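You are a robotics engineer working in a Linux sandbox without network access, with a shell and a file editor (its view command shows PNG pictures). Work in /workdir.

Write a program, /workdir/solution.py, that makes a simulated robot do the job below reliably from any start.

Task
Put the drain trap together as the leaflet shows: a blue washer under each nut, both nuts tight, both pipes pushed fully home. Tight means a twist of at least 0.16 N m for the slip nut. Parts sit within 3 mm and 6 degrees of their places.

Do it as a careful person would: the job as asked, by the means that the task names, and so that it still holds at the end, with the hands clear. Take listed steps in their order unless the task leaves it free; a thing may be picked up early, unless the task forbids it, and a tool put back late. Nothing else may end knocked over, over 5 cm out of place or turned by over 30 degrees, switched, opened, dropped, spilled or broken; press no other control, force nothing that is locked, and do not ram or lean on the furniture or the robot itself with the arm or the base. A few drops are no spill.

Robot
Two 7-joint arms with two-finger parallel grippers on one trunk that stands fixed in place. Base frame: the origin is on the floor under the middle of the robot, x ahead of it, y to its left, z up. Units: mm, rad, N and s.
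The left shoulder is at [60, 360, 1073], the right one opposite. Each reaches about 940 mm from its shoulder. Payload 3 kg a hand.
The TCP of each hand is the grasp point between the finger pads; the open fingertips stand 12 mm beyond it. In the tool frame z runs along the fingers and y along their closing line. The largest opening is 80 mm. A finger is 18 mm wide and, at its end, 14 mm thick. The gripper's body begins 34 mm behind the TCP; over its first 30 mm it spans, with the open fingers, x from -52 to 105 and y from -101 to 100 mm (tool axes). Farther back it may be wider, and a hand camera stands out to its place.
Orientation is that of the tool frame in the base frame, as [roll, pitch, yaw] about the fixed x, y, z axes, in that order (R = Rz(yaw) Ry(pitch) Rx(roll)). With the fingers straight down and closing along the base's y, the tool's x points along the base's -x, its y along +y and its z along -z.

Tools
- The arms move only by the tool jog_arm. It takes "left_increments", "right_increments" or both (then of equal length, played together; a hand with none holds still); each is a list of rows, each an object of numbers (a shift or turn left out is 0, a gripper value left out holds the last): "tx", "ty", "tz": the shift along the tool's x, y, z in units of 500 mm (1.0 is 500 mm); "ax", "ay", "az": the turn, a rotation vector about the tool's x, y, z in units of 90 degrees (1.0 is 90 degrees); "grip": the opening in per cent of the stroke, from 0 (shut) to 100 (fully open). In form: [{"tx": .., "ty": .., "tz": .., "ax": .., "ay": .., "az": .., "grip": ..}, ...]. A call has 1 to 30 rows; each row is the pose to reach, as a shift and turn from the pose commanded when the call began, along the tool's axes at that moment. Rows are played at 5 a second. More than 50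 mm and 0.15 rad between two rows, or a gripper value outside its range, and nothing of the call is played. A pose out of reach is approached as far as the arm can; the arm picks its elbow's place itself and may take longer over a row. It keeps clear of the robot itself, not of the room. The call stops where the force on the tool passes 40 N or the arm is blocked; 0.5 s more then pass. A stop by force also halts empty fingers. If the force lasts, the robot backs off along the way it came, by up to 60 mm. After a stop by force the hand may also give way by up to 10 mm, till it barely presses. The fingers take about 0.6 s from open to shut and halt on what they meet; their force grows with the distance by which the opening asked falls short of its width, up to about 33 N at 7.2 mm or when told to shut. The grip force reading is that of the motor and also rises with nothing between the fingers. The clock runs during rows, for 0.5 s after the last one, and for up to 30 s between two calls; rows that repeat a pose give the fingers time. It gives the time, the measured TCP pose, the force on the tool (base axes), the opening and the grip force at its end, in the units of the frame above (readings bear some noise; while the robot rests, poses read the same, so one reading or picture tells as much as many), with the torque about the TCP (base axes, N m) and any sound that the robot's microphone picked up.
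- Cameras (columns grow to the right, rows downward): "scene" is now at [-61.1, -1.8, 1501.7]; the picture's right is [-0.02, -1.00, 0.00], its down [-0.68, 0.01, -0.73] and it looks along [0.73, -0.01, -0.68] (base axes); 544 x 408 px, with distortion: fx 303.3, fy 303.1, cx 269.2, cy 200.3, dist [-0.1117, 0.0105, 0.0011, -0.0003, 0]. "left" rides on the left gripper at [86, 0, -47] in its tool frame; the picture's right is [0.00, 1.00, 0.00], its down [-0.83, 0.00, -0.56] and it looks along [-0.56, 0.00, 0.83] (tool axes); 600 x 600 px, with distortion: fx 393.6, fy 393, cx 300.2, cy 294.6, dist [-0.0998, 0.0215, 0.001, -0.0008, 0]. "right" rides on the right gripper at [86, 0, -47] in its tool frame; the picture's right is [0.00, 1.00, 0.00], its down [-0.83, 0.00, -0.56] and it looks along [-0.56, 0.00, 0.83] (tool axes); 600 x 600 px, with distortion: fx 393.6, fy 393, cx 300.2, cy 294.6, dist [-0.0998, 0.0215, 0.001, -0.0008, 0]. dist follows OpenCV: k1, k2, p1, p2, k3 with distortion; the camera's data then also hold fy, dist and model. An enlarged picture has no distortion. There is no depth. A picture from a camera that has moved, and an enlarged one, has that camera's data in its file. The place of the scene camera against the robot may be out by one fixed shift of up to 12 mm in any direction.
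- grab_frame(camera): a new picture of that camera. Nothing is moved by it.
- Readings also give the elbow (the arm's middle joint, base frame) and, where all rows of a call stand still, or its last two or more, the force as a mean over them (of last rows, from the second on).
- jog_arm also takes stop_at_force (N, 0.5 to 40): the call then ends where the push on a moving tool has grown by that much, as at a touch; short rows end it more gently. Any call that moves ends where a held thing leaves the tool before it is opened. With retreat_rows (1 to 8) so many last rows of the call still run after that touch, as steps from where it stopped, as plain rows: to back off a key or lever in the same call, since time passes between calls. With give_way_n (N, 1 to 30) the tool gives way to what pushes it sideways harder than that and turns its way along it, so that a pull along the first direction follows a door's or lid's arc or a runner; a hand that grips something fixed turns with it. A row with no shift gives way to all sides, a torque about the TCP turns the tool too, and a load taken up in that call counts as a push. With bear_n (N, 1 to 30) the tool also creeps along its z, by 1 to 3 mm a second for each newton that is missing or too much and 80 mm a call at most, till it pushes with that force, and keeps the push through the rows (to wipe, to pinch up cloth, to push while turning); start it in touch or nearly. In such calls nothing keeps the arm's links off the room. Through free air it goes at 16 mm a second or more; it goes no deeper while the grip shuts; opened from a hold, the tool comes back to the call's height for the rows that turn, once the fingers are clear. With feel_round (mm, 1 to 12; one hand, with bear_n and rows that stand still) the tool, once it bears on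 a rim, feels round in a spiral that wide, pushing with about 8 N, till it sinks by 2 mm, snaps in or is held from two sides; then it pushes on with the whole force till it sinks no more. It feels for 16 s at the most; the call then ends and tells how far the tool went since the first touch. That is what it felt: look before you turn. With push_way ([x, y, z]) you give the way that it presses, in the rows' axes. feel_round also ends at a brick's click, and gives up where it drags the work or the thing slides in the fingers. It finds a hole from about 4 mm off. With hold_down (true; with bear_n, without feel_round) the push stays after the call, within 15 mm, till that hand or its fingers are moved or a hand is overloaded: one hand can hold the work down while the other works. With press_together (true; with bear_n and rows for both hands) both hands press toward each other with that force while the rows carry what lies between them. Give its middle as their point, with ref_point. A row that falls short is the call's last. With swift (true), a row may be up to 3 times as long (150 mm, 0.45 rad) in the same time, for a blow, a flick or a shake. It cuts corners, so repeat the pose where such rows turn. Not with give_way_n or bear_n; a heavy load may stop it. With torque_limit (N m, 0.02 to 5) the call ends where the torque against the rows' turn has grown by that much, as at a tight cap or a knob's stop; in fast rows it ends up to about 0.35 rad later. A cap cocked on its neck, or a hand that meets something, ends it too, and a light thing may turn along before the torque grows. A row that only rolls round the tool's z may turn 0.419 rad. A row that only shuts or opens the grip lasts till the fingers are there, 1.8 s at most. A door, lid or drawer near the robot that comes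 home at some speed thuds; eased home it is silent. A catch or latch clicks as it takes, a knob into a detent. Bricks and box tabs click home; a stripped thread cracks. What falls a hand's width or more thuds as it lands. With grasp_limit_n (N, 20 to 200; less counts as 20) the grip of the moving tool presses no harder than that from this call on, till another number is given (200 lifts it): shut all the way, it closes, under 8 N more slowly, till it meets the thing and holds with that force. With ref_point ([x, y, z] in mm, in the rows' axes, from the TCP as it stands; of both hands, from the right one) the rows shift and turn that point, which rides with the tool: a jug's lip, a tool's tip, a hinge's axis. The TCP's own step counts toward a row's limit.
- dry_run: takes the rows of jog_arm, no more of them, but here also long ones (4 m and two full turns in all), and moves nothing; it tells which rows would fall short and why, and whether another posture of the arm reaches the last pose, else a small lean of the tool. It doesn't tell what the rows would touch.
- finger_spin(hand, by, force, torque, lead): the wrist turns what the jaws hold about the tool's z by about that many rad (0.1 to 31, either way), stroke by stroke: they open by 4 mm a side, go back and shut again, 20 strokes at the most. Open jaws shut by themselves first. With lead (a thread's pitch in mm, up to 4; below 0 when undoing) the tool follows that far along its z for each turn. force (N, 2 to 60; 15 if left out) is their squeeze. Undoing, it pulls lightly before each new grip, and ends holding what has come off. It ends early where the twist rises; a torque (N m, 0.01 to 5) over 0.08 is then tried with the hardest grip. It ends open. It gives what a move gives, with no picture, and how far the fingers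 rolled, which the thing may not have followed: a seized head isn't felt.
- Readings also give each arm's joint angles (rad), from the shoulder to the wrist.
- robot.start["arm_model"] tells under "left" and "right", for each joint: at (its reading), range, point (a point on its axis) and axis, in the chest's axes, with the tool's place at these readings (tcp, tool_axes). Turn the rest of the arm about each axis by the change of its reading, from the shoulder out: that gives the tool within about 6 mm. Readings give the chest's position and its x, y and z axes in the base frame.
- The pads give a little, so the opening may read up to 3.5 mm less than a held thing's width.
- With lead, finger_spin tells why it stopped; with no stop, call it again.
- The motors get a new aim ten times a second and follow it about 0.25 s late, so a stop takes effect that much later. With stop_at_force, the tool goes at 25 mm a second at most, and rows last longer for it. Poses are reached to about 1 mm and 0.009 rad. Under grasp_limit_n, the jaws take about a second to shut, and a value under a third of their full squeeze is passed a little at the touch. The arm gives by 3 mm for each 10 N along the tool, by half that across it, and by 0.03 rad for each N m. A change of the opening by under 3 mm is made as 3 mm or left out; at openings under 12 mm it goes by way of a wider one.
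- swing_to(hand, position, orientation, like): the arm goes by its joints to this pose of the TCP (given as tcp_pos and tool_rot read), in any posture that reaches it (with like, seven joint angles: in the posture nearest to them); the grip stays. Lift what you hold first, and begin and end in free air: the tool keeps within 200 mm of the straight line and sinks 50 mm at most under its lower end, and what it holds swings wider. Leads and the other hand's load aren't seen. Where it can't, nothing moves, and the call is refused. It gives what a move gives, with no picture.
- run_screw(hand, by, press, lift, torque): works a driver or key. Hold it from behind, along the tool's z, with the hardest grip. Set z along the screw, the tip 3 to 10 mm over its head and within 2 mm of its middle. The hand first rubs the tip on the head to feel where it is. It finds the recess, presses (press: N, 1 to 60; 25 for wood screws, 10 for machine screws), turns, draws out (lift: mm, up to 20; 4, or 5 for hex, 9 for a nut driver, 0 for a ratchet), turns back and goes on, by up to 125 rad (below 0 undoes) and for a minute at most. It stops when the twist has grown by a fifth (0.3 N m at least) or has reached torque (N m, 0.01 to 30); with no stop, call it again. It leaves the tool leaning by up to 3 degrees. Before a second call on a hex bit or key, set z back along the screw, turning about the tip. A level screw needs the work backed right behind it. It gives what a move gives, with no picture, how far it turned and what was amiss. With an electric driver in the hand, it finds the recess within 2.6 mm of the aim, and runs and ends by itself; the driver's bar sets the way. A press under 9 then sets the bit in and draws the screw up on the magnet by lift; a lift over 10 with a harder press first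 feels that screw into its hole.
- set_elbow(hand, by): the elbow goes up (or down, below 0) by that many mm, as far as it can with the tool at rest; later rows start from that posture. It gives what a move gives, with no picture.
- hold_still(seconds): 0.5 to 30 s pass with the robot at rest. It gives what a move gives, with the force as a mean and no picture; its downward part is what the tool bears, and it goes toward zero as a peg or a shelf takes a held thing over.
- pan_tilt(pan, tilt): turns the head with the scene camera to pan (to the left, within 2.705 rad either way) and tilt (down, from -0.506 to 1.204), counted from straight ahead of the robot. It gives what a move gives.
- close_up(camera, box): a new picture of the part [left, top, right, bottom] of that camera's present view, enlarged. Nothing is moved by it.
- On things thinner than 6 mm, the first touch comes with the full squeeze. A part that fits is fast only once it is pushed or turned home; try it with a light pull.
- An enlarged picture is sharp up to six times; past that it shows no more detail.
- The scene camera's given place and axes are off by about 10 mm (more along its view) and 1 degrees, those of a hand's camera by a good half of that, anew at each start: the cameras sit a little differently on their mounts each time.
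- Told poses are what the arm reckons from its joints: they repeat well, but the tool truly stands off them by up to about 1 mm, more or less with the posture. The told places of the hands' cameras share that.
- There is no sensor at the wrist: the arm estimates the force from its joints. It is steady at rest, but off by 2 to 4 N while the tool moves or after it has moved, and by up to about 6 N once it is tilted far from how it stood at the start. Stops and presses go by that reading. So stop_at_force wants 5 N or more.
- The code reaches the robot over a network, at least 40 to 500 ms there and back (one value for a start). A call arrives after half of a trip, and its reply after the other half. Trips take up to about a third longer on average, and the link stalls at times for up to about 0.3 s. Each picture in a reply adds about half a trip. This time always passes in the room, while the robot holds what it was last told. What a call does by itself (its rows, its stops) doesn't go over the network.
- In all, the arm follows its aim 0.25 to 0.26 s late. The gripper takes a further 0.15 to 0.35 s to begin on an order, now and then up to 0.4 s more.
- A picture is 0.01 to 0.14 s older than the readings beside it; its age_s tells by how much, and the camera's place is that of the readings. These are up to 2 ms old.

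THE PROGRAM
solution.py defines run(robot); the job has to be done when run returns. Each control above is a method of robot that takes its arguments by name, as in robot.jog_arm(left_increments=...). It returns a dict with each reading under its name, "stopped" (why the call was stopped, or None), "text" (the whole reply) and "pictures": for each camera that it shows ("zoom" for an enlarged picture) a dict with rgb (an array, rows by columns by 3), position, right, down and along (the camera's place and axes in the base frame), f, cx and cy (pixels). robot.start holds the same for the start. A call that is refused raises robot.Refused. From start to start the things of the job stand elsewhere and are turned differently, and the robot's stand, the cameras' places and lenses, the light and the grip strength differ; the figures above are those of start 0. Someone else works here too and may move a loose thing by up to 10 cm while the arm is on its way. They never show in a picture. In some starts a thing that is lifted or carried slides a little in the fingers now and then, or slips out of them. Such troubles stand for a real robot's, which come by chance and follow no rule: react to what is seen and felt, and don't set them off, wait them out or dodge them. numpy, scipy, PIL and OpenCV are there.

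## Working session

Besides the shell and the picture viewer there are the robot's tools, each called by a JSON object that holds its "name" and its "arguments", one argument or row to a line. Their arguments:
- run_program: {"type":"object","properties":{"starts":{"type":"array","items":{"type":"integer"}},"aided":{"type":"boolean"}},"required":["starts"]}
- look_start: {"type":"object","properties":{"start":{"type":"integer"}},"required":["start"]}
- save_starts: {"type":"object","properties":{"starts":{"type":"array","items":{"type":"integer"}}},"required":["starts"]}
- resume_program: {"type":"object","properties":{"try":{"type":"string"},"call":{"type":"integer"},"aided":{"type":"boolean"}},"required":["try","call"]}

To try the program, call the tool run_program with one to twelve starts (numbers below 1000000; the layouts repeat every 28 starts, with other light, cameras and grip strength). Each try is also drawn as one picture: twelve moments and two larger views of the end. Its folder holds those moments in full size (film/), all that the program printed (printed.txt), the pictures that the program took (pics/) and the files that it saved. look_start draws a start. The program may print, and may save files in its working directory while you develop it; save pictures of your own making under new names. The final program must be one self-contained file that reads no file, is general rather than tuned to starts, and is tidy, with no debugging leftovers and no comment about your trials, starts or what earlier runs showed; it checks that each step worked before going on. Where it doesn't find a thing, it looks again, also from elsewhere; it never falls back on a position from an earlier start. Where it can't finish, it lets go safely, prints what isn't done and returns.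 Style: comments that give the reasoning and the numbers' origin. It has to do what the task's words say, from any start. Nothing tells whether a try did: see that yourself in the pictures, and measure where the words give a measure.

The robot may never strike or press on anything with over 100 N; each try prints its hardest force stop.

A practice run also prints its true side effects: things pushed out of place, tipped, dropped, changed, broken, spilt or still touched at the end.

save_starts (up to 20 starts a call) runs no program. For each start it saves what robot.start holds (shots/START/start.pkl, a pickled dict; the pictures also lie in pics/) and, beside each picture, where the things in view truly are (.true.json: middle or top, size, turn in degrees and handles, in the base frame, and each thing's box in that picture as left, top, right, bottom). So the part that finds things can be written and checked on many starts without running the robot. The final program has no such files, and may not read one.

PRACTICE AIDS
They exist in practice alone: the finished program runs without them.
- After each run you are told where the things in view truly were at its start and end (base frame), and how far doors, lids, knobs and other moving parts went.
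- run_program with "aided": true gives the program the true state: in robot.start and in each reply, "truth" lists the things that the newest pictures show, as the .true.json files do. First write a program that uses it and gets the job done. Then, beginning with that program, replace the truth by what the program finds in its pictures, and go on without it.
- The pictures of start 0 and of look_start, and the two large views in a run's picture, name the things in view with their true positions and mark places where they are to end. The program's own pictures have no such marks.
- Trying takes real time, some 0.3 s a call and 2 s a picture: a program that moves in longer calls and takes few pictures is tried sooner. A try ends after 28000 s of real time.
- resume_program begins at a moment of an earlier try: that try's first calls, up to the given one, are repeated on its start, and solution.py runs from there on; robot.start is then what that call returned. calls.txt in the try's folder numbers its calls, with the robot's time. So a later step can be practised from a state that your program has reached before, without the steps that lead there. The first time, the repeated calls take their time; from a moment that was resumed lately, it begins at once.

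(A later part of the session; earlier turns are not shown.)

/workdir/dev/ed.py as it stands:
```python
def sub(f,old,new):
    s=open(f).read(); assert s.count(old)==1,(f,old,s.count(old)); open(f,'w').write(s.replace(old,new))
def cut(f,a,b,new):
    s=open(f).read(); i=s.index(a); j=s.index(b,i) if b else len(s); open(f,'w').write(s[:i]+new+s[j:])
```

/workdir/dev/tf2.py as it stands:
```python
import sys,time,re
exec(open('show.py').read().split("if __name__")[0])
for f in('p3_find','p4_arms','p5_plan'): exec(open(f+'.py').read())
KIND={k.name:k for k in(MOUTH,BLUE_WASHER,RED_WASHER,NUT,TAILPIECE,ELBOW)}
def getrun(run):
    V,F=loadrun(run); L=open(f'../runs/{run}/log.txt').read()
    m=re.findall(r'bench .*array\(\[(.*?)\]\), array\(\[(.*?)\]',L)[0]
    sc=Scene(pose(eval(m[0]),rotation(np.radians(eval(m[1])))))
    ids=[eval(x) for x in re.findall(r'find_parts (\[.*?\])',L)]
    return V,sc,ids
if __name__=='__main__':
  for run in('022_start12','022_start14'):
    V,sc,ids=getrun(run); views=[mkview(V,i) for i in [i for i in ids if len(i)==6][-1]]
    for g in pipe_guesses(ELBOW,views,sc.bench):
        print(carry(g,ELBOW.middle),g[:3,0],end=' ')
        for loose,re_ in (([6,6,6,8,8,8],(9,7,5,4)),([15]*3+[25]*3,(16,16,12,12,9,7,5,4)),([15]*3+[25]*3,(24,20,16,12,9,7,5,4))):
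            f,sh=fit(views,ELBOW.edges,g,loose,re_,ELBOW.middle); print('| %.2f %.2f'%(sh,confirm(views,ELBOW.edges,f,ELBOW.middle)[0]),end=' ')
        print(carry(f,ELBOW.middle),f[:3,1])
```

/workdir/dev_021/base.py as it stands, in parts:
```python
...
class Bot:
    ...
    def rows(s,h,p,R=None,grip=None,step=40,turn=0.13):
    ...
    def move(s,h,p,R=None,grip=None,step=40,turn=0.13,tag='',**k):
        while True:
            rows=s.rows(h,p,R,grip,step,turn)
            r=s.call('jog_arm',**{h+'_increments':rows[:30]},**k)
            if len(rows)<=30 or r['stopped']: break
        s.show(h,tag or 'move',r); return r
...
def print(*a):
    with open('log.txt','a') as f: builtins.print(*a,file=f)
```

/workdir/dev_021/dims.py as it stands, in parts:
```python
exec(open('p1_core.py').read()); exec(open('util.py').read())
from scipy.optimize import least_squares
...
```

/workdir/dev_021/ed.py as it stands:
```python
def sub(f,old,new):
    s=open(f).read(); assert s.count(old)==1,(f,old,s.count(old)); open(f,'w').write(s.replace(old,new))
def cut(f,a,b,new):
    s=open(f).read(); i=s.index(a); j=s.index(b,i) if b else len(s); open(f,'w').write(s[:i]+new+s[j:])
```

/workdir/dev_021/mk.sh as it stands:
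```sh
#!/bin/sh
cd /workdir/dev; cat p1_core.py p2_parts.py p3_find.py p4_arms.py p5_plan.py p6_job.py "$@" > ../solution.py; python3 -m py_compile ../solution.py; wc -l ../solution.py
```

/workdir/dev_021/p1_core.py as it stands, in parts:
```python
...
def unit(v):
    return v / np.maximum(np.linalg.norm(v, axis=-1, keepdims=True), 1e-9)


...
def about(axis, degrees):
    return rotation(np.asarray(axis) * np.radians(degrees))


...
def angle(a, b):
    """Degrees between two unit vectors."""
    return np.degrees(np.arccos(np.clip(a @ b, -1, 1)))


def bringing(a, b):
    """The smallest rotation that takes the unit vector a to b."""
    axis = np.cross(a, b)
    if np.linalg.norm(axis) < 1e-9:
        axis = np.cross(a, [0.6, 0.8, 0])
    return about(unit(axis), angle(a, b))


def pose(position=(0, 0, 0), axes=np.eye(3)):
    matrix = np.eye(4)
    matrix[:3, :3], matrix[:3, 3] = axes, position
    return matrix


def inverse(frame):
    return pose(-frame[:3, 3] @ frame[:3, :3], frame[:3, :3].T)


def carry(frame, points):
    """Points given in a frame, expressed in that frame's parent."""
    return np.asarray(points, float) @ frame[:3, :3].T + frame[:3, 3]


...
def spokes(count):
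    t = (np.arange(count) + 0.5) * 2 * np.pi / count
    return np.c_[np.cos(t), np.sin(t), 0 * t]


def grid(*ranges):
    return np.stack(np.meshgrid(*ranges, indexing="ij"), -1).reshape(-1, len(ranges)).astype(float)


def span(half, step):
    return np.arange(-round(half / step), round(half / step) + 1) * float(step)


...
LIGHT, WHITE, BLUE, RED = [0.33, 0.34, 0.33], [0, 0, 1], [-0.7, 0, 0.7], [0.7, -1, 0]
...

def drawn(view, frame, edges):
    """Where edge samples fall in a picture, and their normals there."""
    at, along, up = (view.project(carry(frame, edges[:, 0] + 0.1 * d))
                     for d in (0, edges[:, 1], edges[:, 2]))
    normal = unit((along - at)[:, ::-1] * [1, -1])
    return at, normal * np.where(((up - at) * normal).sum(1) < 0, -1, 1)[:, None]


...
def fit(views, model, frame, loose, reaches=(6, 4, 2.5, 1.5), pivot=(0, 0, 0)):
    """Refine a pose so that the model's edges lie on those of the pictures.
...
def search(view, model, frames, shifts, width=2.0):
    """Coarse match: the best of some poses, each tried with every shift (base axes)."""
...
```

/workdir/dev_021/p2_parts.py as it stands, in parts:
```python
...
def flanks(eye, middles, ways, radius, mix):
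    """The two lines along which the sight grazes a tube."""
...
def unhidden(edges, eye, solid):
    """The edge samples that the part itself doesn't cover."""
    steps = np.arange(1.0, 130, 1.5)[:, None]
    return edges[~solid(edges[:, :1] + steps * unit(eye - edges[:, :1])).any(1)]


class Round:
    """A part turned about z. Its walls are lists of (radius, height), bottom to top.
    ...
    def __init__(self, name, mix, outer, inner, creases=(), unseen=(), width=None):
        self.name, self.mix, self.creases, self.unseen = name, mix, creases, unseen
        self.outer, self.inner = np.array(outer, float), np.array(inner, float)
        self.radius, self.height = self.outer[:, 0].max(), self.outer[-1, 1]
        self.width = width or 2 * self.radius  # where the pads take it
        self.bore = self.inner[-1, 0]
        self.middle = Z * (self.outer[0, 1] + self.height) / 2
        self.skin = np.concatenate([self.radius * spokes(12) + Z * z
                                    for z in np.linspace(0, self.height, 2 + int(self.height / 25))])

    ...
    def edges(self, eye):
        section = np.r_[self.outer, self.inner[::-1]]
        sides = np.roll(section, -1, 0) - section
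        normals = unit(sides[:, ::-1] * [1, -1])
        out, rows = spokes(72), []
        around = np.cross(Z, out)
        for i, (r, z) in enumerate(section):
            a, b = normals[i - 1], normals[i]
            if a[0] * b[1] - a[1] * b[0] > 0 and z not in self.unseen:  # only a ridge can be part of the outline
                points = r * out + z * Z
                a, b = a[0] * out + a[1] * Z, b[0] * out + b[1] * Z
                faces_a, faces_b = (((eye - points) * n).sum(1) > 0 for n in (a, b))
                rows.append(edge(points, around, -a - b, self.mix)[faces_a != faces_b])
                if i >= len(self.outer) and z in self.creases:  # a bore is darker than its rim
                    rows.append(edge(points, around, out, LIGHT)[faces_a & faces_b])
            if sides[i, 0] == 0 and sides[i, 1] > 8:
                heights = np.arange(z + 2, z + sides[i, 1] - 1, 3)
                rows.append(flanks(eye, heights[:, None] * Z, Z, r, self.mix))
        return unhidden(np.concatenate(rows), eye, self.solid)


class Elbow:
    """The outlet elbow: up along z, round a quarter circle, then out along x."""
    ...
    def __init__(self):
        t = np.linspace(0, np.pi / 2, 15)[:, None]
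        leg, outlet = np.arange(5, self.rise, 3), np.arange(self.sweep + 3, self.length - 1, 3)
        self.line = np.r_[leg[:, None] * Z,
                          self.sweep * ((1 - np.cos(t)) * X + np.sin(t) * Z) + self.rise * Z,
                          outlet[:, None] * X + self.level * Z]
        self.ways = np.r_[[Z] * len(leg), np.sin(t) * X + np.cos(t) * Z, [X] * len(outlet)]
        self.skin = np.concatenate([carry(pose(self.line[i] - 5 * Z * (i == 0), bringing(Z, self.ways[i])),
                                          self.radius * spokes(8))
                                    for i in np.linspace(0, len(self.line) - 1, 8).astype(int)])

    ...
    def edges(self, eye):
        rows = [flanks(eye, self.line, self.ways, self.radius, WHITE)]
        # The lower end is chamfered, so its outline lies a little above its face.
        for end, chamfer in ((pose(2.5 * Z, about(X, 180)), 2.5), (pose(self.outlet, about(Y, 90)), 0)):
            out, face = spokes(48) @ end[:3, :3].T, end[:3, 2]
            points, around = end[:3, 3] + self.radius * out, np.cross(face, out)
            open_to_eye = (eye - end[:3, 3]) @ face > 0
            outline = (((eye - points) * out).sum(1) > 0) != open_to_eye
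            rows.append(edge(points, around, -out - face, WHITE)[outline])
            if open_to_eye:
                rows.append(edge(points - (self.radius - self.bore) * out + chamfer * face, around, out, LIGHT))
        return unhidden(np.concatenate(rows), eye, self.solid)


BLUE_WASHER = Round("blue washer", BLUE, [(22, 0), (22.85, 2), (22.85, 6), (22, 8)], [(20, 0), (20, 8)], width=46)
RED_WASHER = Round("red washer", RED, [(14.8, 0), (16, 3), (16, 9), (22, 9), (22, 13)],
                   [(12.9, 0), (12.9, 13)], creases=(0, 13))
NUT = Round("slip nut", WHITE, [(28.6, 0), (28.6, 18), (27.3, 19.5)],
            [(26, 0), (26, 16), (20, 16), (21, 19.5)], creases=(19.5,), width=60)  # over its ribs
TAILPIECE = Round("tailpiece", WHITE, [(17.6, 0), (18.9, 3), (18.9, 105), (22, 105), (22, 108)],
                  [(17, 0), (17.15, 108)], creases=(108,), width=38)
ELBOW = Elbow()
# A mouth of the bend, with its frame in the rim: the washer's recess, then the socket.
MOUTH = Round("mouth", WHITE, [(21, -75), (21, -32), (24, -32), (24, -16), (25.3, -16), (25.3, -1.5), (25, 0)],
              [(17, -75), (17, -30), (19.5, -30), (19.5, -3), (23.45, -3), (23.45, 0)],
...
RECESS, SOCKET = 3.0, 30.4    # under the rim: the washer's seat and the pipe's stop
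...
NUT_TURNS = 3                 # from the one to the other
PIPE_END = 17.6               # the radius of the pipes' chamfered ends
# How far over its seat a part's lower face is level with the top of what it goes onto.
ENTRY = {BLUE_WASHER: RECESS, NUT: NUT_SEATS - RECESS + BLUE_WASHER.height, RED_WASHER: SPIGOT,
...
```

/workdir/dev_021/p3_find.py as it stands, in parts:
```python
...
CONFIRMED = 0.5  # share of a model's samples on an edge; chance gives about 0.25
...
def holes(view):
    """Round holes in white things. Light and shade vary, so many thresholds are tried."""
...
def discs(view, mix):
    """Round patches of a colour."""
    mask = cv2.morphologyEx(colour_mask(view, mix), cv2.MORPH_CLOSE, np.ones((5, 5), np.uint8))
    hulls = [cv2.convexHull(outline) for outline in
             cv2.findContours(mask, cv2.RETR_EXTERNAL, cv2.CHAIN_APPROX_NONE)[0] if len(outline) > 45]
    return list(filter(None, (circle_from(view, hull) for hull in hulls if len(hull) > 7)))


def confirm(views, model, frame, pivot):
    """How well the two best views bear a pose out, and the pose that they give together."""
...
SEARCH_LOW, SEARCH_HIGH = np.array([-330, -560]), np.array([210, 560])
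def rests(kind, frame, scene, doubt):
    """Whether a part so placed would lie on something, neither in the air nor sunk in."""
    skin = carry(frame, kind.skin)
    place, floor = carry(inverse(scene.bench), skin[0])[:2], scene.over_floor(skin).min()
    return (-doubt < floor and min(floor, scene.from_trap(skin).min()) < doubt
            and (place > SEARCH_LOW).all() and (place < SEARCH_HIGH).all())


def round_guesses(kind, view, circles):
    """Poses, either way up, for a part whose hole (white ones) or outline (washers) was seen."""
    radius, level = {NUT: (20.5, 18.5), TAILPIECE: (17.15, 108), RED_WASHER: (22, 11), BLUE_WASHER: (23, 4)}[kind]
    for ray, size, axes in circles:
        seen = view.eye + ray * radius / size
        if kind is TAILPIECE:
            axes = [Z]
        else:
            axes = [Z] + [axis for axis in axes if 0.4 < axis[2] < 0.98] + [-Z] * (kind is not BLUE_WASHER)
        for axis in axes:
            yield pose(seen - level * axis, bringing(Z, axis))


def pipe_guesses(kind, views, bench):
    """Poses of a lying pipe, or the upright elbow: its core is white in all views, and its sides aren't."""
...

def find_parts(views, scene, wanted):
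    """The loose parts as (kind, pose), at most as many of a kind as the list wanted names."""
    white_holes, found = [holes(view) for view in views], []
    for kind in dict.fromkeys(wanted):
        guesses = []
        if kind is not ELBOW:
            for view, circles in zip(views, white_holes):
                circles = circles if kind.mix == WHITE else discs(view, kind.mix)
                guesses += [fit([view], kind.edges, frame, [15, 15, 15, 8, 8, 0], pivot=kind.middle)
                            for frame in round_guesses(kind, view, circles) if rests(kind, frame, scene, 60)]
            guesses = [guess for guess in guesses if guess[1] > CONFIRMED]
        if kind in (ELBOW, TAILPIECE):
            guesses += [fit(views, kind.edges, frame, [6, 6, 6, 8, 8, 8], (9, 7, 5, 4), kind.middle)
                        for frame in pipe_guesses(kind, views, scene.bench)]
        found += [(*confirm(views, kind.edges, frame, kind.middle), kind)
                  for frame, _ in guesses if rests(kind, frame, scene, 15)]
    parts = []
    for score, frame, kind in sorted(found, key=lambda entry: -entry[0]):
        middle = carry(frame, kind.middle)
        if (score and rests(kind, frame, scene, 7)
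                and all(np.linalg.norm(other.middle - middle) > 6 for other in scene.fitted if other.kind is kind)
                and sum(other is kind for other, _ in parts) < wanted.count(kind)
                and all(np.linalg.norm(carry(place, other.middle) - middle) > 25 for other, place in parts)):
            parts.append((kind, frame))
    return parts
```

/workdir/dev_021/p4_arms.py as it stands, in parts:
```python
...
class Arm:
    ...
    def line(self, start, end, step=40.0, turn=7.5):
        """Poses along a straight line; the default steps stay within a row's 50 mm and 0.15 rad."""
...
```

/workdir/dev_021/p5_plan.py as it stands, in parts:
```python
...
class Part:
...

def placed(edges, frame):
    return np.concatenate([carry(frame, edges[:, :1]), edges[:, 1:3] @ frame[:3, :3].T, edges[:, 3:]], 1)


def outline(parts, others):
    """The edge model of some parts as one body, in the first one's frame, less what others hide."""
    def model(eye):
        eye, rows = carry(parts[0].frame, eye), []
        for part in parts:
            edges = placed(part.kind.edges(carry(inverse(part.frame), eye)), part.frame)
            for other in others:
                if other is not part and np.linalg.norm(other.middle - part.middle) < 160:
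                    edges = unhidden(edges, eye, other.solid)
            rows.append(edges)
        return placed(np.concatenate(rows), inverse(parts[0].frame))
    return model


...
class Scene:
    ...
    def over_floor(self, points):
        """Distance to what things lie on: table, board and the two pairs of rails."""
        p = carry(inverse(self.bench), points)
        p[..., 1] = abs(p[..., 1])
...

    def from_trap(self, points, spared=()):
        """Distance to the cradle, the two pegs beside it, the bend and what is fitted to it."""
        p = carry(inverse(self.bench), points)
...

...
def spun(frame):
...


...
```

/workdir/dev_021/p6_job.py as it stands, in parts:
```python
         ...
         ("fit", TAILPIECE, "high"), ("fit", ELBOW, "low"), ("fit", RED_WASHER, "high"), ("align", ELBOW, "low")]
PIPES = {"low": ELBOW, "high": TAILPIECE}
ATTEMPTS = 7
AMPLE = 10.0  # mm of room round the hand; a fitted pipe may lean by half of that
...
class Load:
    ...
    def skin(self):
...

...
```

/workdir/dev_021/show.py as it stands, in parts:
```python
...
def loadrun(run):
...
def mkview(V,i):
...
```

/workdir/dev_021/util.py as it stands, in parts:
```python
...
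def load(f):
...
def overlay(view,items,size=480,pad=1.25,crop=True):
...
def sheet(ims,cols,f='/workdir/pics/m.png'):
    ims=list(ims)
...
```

```bash
cd /workdir/dev; cat > /tmp/e.py <<'EOF'
exec(open('ed.py').read())
cut('p2_parts.py','''        rows = [flanks(eye, self.line, self.ways, self.radius, WHITE)]
''','        return unhidden(np.concatenate(rows), eye, self.solid)\n\n\nBLUE','''        rows = [placed(end.edges(carry(inverse(frame), eye)), frame) for end, frame in self.ends]
        rows.append(flanks(eye, self.line, self.ways, self.radius, WHITE))
''')
sub('p2_parts.py','''        self.skin = np.concatenate([carry(pose(self.line[i]''','''        # The two ends differ only in the chamfer, which makes the leg a little longer.
        self.ends = [(Round("end", WHITE, [(rim, 0), (self.radius, 3), (self.radius, 6)],
                            [(self.bore, 0), (self.bore, 6)], creases=(0,), unseen=(6,)), frame)
                     for rim, frame in ((PIPE_END, pose()), (self.radius, pose(self.outlet, about(Y, -90))))]
        self.swap = pose([self.level, 0, self.level], about(unit(X - Z), 180))  # takes each end to the other's place
        self.skin = np.concatenate([carry(pose(self.line[i]''')
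sub('p2_parts.py','''PIPE_END = 17.6               # the radius of the pipes' chamfered ends
''','')
sub('p2_parts.py','''BLUE_WASHER = Round(''','''PIPE_END = 17.6  # the radius of the pipes' chamfered ends
BLUE_WASHER = Round(''')
s=open('p5_plan.py').read(); i=s.index('def placed('); j=s.index('def outline(')
sub('p1_core.py','def drawn(',s[i:j]+'def drawn('); open('p5_plan.py','w').write(s[:i]+s[j:])
EOF
python3 /tmp/e.py; cat > tf3.py <<'EOF'
exec(open('tf2.py').read().split("if __name__=='__main__':\n  for")[0])
ims=[]
for s in sys.argv[1:]:
    run='022_start'+s; V,sc,ids=getrun(run); views=[mkview(V,i) for i in [i for i in ids if len(i)==4][-1]]
    t=re.findall(r'TRUE outlet elbow (\[.*?\]) yaw (\S+)',open(f'../runs/{run}/log.txt').read())[-1]; c=np.array(eval(t[0]))
    G=[g for g in pipe_guesses(ELBOW,views,sc.bench) if np.linalg.norm(carry(g,ELBOW.middle)-c)<50]
    f,sh=max((fit(views,ELBOW.edges,g,[15]*3+[25]*3,(24,20,16,12,9,7,5,4),ELBOW.middle) for g in G),key=lambda e:e[1])
    print(s,t,end=' ')
    for g in (f,f@ELBOW.swap):
        sc_,g=confirm(views,ELBOW.edges,g,ELBOW.middle); print('| %.2f yaw %.0f'%(sc_,np.degrees(np.arctan2(g[1,0],g[0,0]))),end=' ')
        if abs((np.degrees(np.arctan2(g[1,0],g[0,0]))-float(t[1])+180)%360-180)<30:
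            v=min(views,key=lambda v:np.linalg.norm(v.eye-c)); g=fit([v],ELBOW.edges,g,[2,2,2,3,3,3],(5,2.5,1.5),ELBOW.middle)[0]
            for e,fr in ELBOW.ends: ims.append(overlay(v,[(g@fr,lambda eye:e.edges(eye)[::4])],260,1.5))
    print()
sheet(ims[:12],4)
EOF
python3 tf3.py 3 4 5 7 8 11 12 13 14 15 20 22
```

```text
3 ('[819.0, -140.0, 777.0]', '-108.0') | 1.47 yaw -107 | 1.48 yaw 163 
4 ('[639.0, -122.0, 777.0]', '-72.0') | 1.79 yaw -72 | 1.64 yaw -162 
5 ('[769.0, -107.0, 777.0]', '-47.0') | 1.82 yaw -47 | 1.77 yaw 42 
7 ('[760.0, -99.0, 777.0]', '-45.0') | 1.82 yaw 43 | 1.85 yaw -46 
8 ('[819.0, -42.0, 777.0]', '-104.0') | 1.50 yaw -103 | 1.46 yaw 168 
11 ('[763.0, -152.0, 777.0]', '-41.0') | 1.89 yaw -41 | 1.81 yaw 49 
12 ('[801.0, -197.0, 784.0]', '-87.0') | 1.32 yaw 116 | 1.39 yaw -88 
13 ('[782.0, -81.0, 777.0]', '-17.0') | 1.96 yaw -17 | 1.94 yaw 72 
14 ('[800.0, -147.0, 786.0]', '-99.0') | 1.98 yaw 123 | 2.00 yaw -98 
15 ('[776.0, -147.0, 777.0]', '-39.0') | 1.77 yaw -39 | 1.76 yaw 51 
20 ('[787.0, -257.0, 781.0]', '-33.0') | 1.99 yaw 62 | 1.99 yaw -34 
22 ('[727.0, -259.0, 791.0]', '-37.0') | 1.85 yaw -38 | 1.81 yaw 51 
```

View /workdir/pics/m.png

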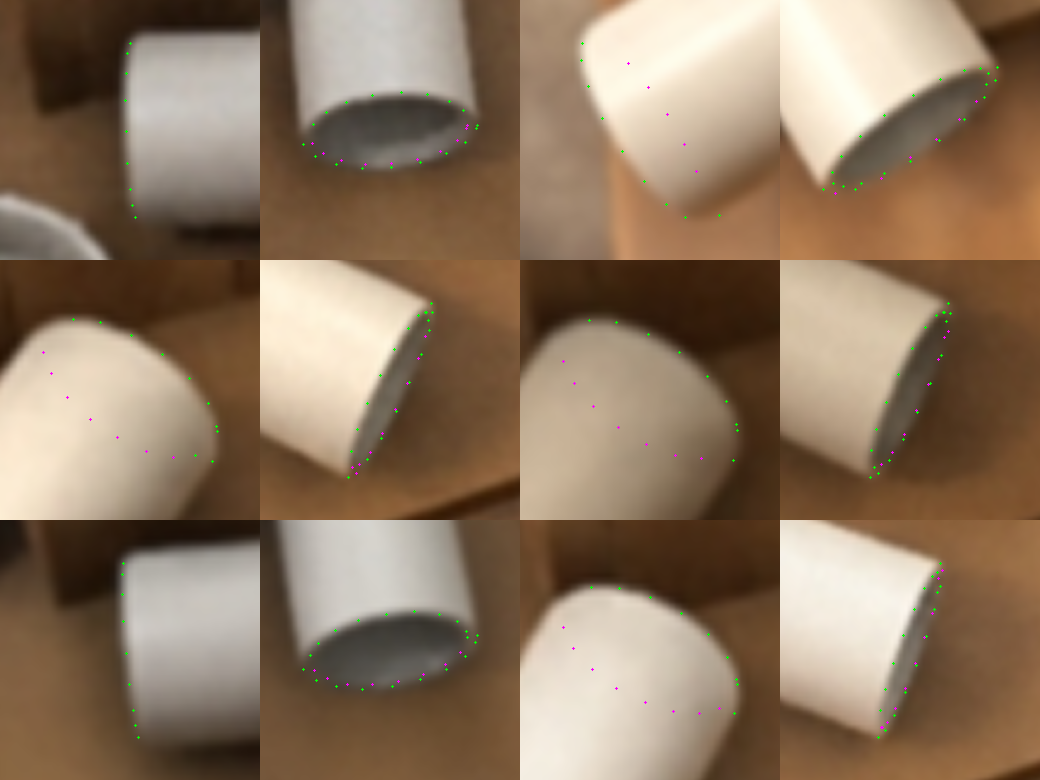

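```bash
cd /workdir/dev; cat > /tmp/e.py <<'EOF'
exec(open('ed.py').read())
# ---- finder
cut('p3_find.py','''        if kind is TAILPIECE:
            axes = [Z]''','        for axis in axes:','''        axes = [Z, -Z] + [side * axis for axis in axes for side in (1, -1) if axis[2] < 0.98 and kind is not TAILPIECE]
''')
sub('p3_find.py','''        for axis in axes:
            yield pose(seen - level * axis, bringing(Z, axis))''','''        for axis in axes:
            if axis[2] > 0 or kind is not BLUE_WASHER:  # which is alike on both sides
                yield pose(seen - level * axis, bringing(Z, axis))''')
cut('p3_find.py','def find_parts(','    parts = []\n    for score','''def mouth_guesses(kind, views, scene):
    """Poses of a part that sits at a mouth, where white on white gives no cue."""
    for which in scene.stacks:
        seat = scene.seat(kind, which)
        for view in views:
            yield search(view, kind.edges, [seat] if kind.symmetric else spun(seat), grid([0], [0], (0, 3, 6)), 4.0)


def find_parts(views, scene, wanted):
    """The loose parts as (kind, pose), at most as many of a kind as the list wanted names."""
    white_holes, found = [holes(view) for view in views], []
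    for kind in dict.fromkeys(wanted):
        guesses = []
        if kind is not ELBOW:
            for view, circles in zip(views, white_holes):
                circles = circles if kind.mix == WHITE else discs(view, kind.mix)
                guesses += [fit([view], kind.edges, frame, [15, 15, 15, 8, 8, 0], pivot=kind.middle)
                            for frame in round_guesses(kind, view, circles) if rests(kind, frame, scene, 60)]
        guesses = [frame for frame, share in guesses if share > CONFIRMED]
        if kind in PIPES.values():  # the wide reach draws in one that is propped up on something
            guesses += [fit(views, kind.edges, frame, loose, reaches, kind.middle)[0]
                        for frame in pipe_guesses(kind, views, scene.bench)
                        for loose, reaches in (([6, 6, 6, 8, 8, 8], (9, 7, 5, 4)),
                                               ([15, 15, 15, 25, 25, 25], (24, 20, 16, 12, 9, 6, 4)))]
        guesses += list(np.unique(list(mouth_guesses(kind, views, scene)), axis=0))
        found += [(*confirm(views, outline([Part(kind, frame)], scene.fitted), frame, kind.middle), kind)
                  for frame in guesses if rests(kind, frame, scene, 15)]
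''')
sub('p6_job.py','PIPES = {"low": ELBOW, "high": TAILPIECE}\n','')
sub('p2_parts.py','ELBOW = Elbow()\n','ELBOW = Elbow()\nPIPES = {"low": ELBOW, "high": TAILPIECE}\n')
EOF
python3 /tmp/e.py; cat > tf4.py <<'EOF'
exec(open('tf2.py').read().split("if __name__=='__main__':\n  for")[0])
def state(run,n=None):
    S=pickle.load(open(f'../runs/{run}/states.pkl','rb')); st=S[max(k for k in S if n is None or k<=n)]
    sc=Scene(st['bench']); sc.stacks={w:[Part(KIND[k],f) for k,f in s] for w,s in st['stacks'].items()}
    return sc,[KIND[k] for a,k,w in st['todo'] if a=='fit']
def show(parts): return ' '.join(k.name[:3]+str(carry(f,k.middle).round().astype(int).tolist())+('' if f[2,2]>.99 else 't%.0f'%angle(f[:3,2],Z)) for k,f in parts)
if __name__=='__main__':
  for a in sys.argv[1:]:
    run,k=a.split(':'); V,sc,ids=getrun(run); I=[i for i in ids if len(i)==4 or i[0]==2 and len(i)==6][int(k)]
    wanted=[BLUE_WASHER]*2+[NUT]*2+[TAILPIECE,ELBOW,RED_WASHER]
    if I[0]>2 and os.path.exists(f'../runs/{run}/states.pkl'): sc,wanted=state(run,V[I[0]][5])
    t=time.time(); P=find_parts([mkview(V,i) for i in I],sc,wanted); print(a,len(P),len(wanted),'%.0fs'%(time.time()-t),show(P),flush=True)
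EOF
export OMP_NUM_THREADS=1; python3 tf4.py 021_start{1,2,10,25}:1 021_start{1,2,10,25}:2  021_start{0,6}:0 & python3 tf4.py 022_start{12,14,7,22}:-1; wait
```

```text
021_start1:1 2 2 22s out[792, -13, 914] red[890, -177, 764]
022_start12:-1 7 7 36s red[697, -3, 764] blu[668, 75, 770] tai[829, 211, 812] sli[631, -117, 777]t162 sli[811, -67, 843] blu[634, -147, 767]t12 out[803, -195, 797]t45
021_start2:1 2 2 19s red[879, -178, 767] out[792, -13, 916]
021_start10:1 2 2 24s red[603, -187, 765] out[793, -61, 916]
022_start14:-1 7 7 37s out[807, -150, 798]t51 blu[669, 125, 769] blu[709, 18, 761] tai[772, 153, 811] red[672, 62, 763]t180 sli[646, -158, 767] sli[678, 226, 767]
021_start25:1 2 2 14s red[601, 161, 765] out[793, -64, 912]
021_start1:2 2 2 10s out[792, -12, 915] red[890, -177, 765]
021_start2:2 2 2 12s out[793, -13, 916] red[879, -178, 767]
022_start7:-1 7 7 29s blu[671, 175, 768] blu[669, -46, 768] sli[675, 69, 778]t155 out[747, -103, 775]t89 sli[799, 48, 841] tai[851, 267, 810] red[790, 109, 902]t17
021_start10:2 2 2 14s red[603, -187, 765] out[793, -62, 915]
021_start25:2 2 2 14s red[600, 161, 765] out[793, -64, 914]
022_start22:-1 7 7 31s blu[670, 24, 770] tai[753, 28, 778]t88 red[726, -109, 764] sli[708, -49, 768]t180 blu[669, -195, 770] out[715, -263, 786]t111 sli[812, -116, 842]
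021_start0:0 7 7 45s out[813, -178, 827] blu[668, 125, 770] red[607, 224, 764] blu[668, -95, 770] sli[799, 3, 838] tai[844, 197, 812] sli[737, -183, 767]
021_start6:0 7 7 62s blu[668, -194, 773] blu[668, 25, 771] out[813, -277, 827] tai[766, 212, 796] red[884, -259, 766] sli[583, -108, 765]t29 sli[798, -102, 844]
```

```bash
cd /workdir/dev; cat > /tmp/e.py <<'EOF'
exec(open('ed.py').read())
cut('p3_find.py','def mouth_guesses(','def find_parts(','''def in_its_mouth(views, scene, kind, which):
    """The score and pose of a pipe that stands in its mouth, where white on white gives no cue."""
    seat, best = scene.seat(kind, which), (0.0, None)
    for view in views:
        frame = search(view, kind.edges, [seat] if kind.symmetric else spun(seat), np.zeros((1, 3)), 5.0)
        model = outline([Part(kind, frame)], scene.fitted)
        frame = fit(views, model, frame, [1, 1, 2, 4, 4, 10], (12, 9, 6, 4), SOCKET * Z)[0]
        best = max(best, confirm(views, model, frame, kind.middle), key=lambda entry: entry[0])
        if best[0] or kind.symmetric:
            break
    return best


''')
cut('p3_find.py','        guesses += list(np.unique(','    parts = []\n    for score','''        found += [(*confirm(views, kind.edges, frame, kind.middle), kind)
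                  for frame in guesses if rests(kind, frame, scene, 15)]
    found += [(*in_its_mouth(views, scene, kind, which), kind) for which, kind in PIPES.items()
              if kind in wanted and scene.stacks[which][-1].kind is NUT]
''')
EOF
python3 /tmp/e.py; export OMP_NUM_THREADS=1; python3 tf4.py 021_start{1,2,10,25}:1 021_start{1,2,10,25}:2  021_start{0,6}:0 & python3 tf4.py 022_start{12,14,7,22}:-1; wait
```

```text
021_start1:1 2 2 12s out[792, -13, 914] red[890, -177, 764]
021_start2:1 2 2 12s out[793, -13, 915] red[879, -178, 767]
022_start12:-1 7 7 32s red[697, -3, 764] blu[668, 75, 770] tai[829, 211, 812] sli[631, -117, 777]t162 sli[678, 175, 768] blu[634, -147, 767]t12 out[803, -195, 797]t45
021_start10:1 2 2 17s red[603, -187, 765] out[793, -62, 915]
021_start25:1 2 2 13s red[601, 161, 765] out[791, -64, 916]
021_start1:2 2 2 9s out[792, -12, 915] red[890, -177, 765]
022_start14:-1 7 7 31s out[808, -150, 798]t51 blu[669, 125, 769] blu[709, 18, 761] tai[772, 153, 811] red[672, 62, 763]t180 sli[646, -158, 767] sli[678, 226, 767]
021_start2:2 2 2 9s out[793, -14, 915] red[879, -178, 767]
021_start10:2 2 2 13s red[603, -187, 765] out[793, -62, 915]
022_start7:-1 7 7 23s blu[671, 175, 768] blu[669, -46, 768] sli[675, 69, 778]t155 out[747, -103, 775]t89 tai[851, 267, 810] red[790, 109, 903]t18 sli[689, 27, 766]
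021_start25:2 2 2 13s out[793, -64, 915] red[600, 161, 765]
022_start22:-1 7 7 41s blu[670, 24, 770] tai[753, 28, 778]t88 red[726, -109, 764] sli[708, -49, 768]t180 blu[669, -195, 770] out[715, -263, 786]t111 sli[823, -60, 875]t88
021_start0:0 7 7 54s blu[668, 125, 770] red[607, 224, 764] blu[668, -95, 770] out[813, -178, 827] tai[844, 197, 812] sli[737, -183, 767] sli[677, 225, 768]
021_start6:0 7 7 41s blu[668, -194, 773] blu[668, 25, 771] tai[766, 212, 796] out[813, -277, 827] red[884, -259, 766] sli[583, -108, 765]t29 sli[741, -298, 770]
```

```bash
cd /workdir/dev; cat > /tmp/e.py <<'EOF'
exec(open('ed.py').read())
cut('p3_find.py','''    place, floor = carry(inverse(scene.bench), skin[0])''','def round_guesses','''    place, floor, trap = carry(inverse(scene.bench), skin[0])[:2], scene.over_floor(skin).min(), scene.from_trap(skin).min()
    at_a_mouth = abs(frame[2, 2]) > 0.8  # only there does a part reach into the trap
    return (-doubt < (floor if at_a_mouth else min(floor, trap)) and min(floor, trap) < doubt
            and (place > SEARCH_LOW).all() and (place < SEARCH_HIGH).all())


''')
sub('p2_parts.py','''        self.skin = np.concatenate([self.radius * spokes(12)''','''        self.swap = pose(self.height * Z, about(X, 180))  # the other way up, in the same place
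        self.skin = np.concatenate([self.radius * spokes(12)''')
EOF
python3 /tmp/e.py; cat > tf5.py <<'EOF'
exec(open('tf2.py').read().split("if __name__=='__main__':\n  for")[0])
for run in sys.argv[1:]:
    V,F=loadrun(run); L=open(f'../runs/{run}/log.txt').read(); out=run
    for i in re.findall(r'pick/travel/move[^\n]*\n(?:\s+TRUE[^\n]*\n)*\s+fit (\d+)',L):
        vi,fr,e,sh,what=F[int(i)]; k=KIND[what.replace('_',' ')]; v=mkview(V,vi)
        if k is BLUE_WASHER: continue
        g=search(v,k.edges,[fr@k.swap],grid(span(6,1),span(6,1),span(2,2)),3.0)
        g,s2=fit([v],k.edges,g,[2,2,2,4,4,0 if k.symmetric else 4],pivot=k.middle); out+=' %s %.2f/%.2f'%(k.name[:3],sh,s2)
    print(out,flush=True)
EOF
python3 tf5.py 021_start{0,1,2,4,6,10} & python3 tf5.py 021_start{21,23,24,25,26,27}; wait;  python3 tf4.py 022_start22:-1
```

```text
021_start21 sli 0.96/0.64 tai 0.94/0.59 sli 0.92/0.58 tai 0.93/0.63 out 0.92/0.92 red 0.97/0.53
021_start0 sli 0.95/0.59 sli 0.96/0.57 tai 0.84/0.70 out 0.93/0.71 red 0.00/0.00 red 1.00/0.54
021_start1 sli 0.93/0.45 sli 0.95/0.57 tai 0.92/0.72 out 0.77/0.75
021_start2 sli 0.94/0.56 sli 0.94/0.46 tai 1.00/0.59 out 0.94/0.89
021_start23 sli 0.89/0.59 sli 0.96/0.60 tai 0.95/0.64 out 0.92/0.90 red 0.91/0.48
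021_start4 sli 0.96/0.57 sli 0.96/0.57 tai 0.94/0.61 out 0.96/0.89 red 1.00/0.53
021_start6 sli 0.92/0.54 sli 0.95/0.56 tai 0.93/0.71 out 0.96/0.89 out 0.85/0.78 red 0.99/0.53
021_start24 sli 0.96/0.56 sli 0.92/0.50 tai 0.96/0.63 out 0.89/0.88 red 0.99/0.52 red 1.00/0.52 red 1.00/0.52
021_start10 sli 0.93/0.52 sli 0.90/0.59 tai 1.00/0.72 out 0.97/0.73
021_start25 sli 0.96/0.61 sli 0.93/0.59 tai 0.90/0.66 out 0.95/0.93
021_start26 sli 0.93/0.60 sli 0.96/0.56 tai 0.93/0.72 out 0.91/0.75 red 1.00/0.53
021_start27 sli 0.92/0.54 sli 0.92/0.50 tai 0.95/0.64 out 0.91/0.91 red 0.92/0.23
022_start22:-1 7 7 27s blu[670, 24, 770] tai[753, 28, 778]t88 red[726, -109, 764] sli[708, -49, 768]t180 blu[669, -195, 770] out[715, -263, 786]t111 sli[823, -60, 875]t88
```

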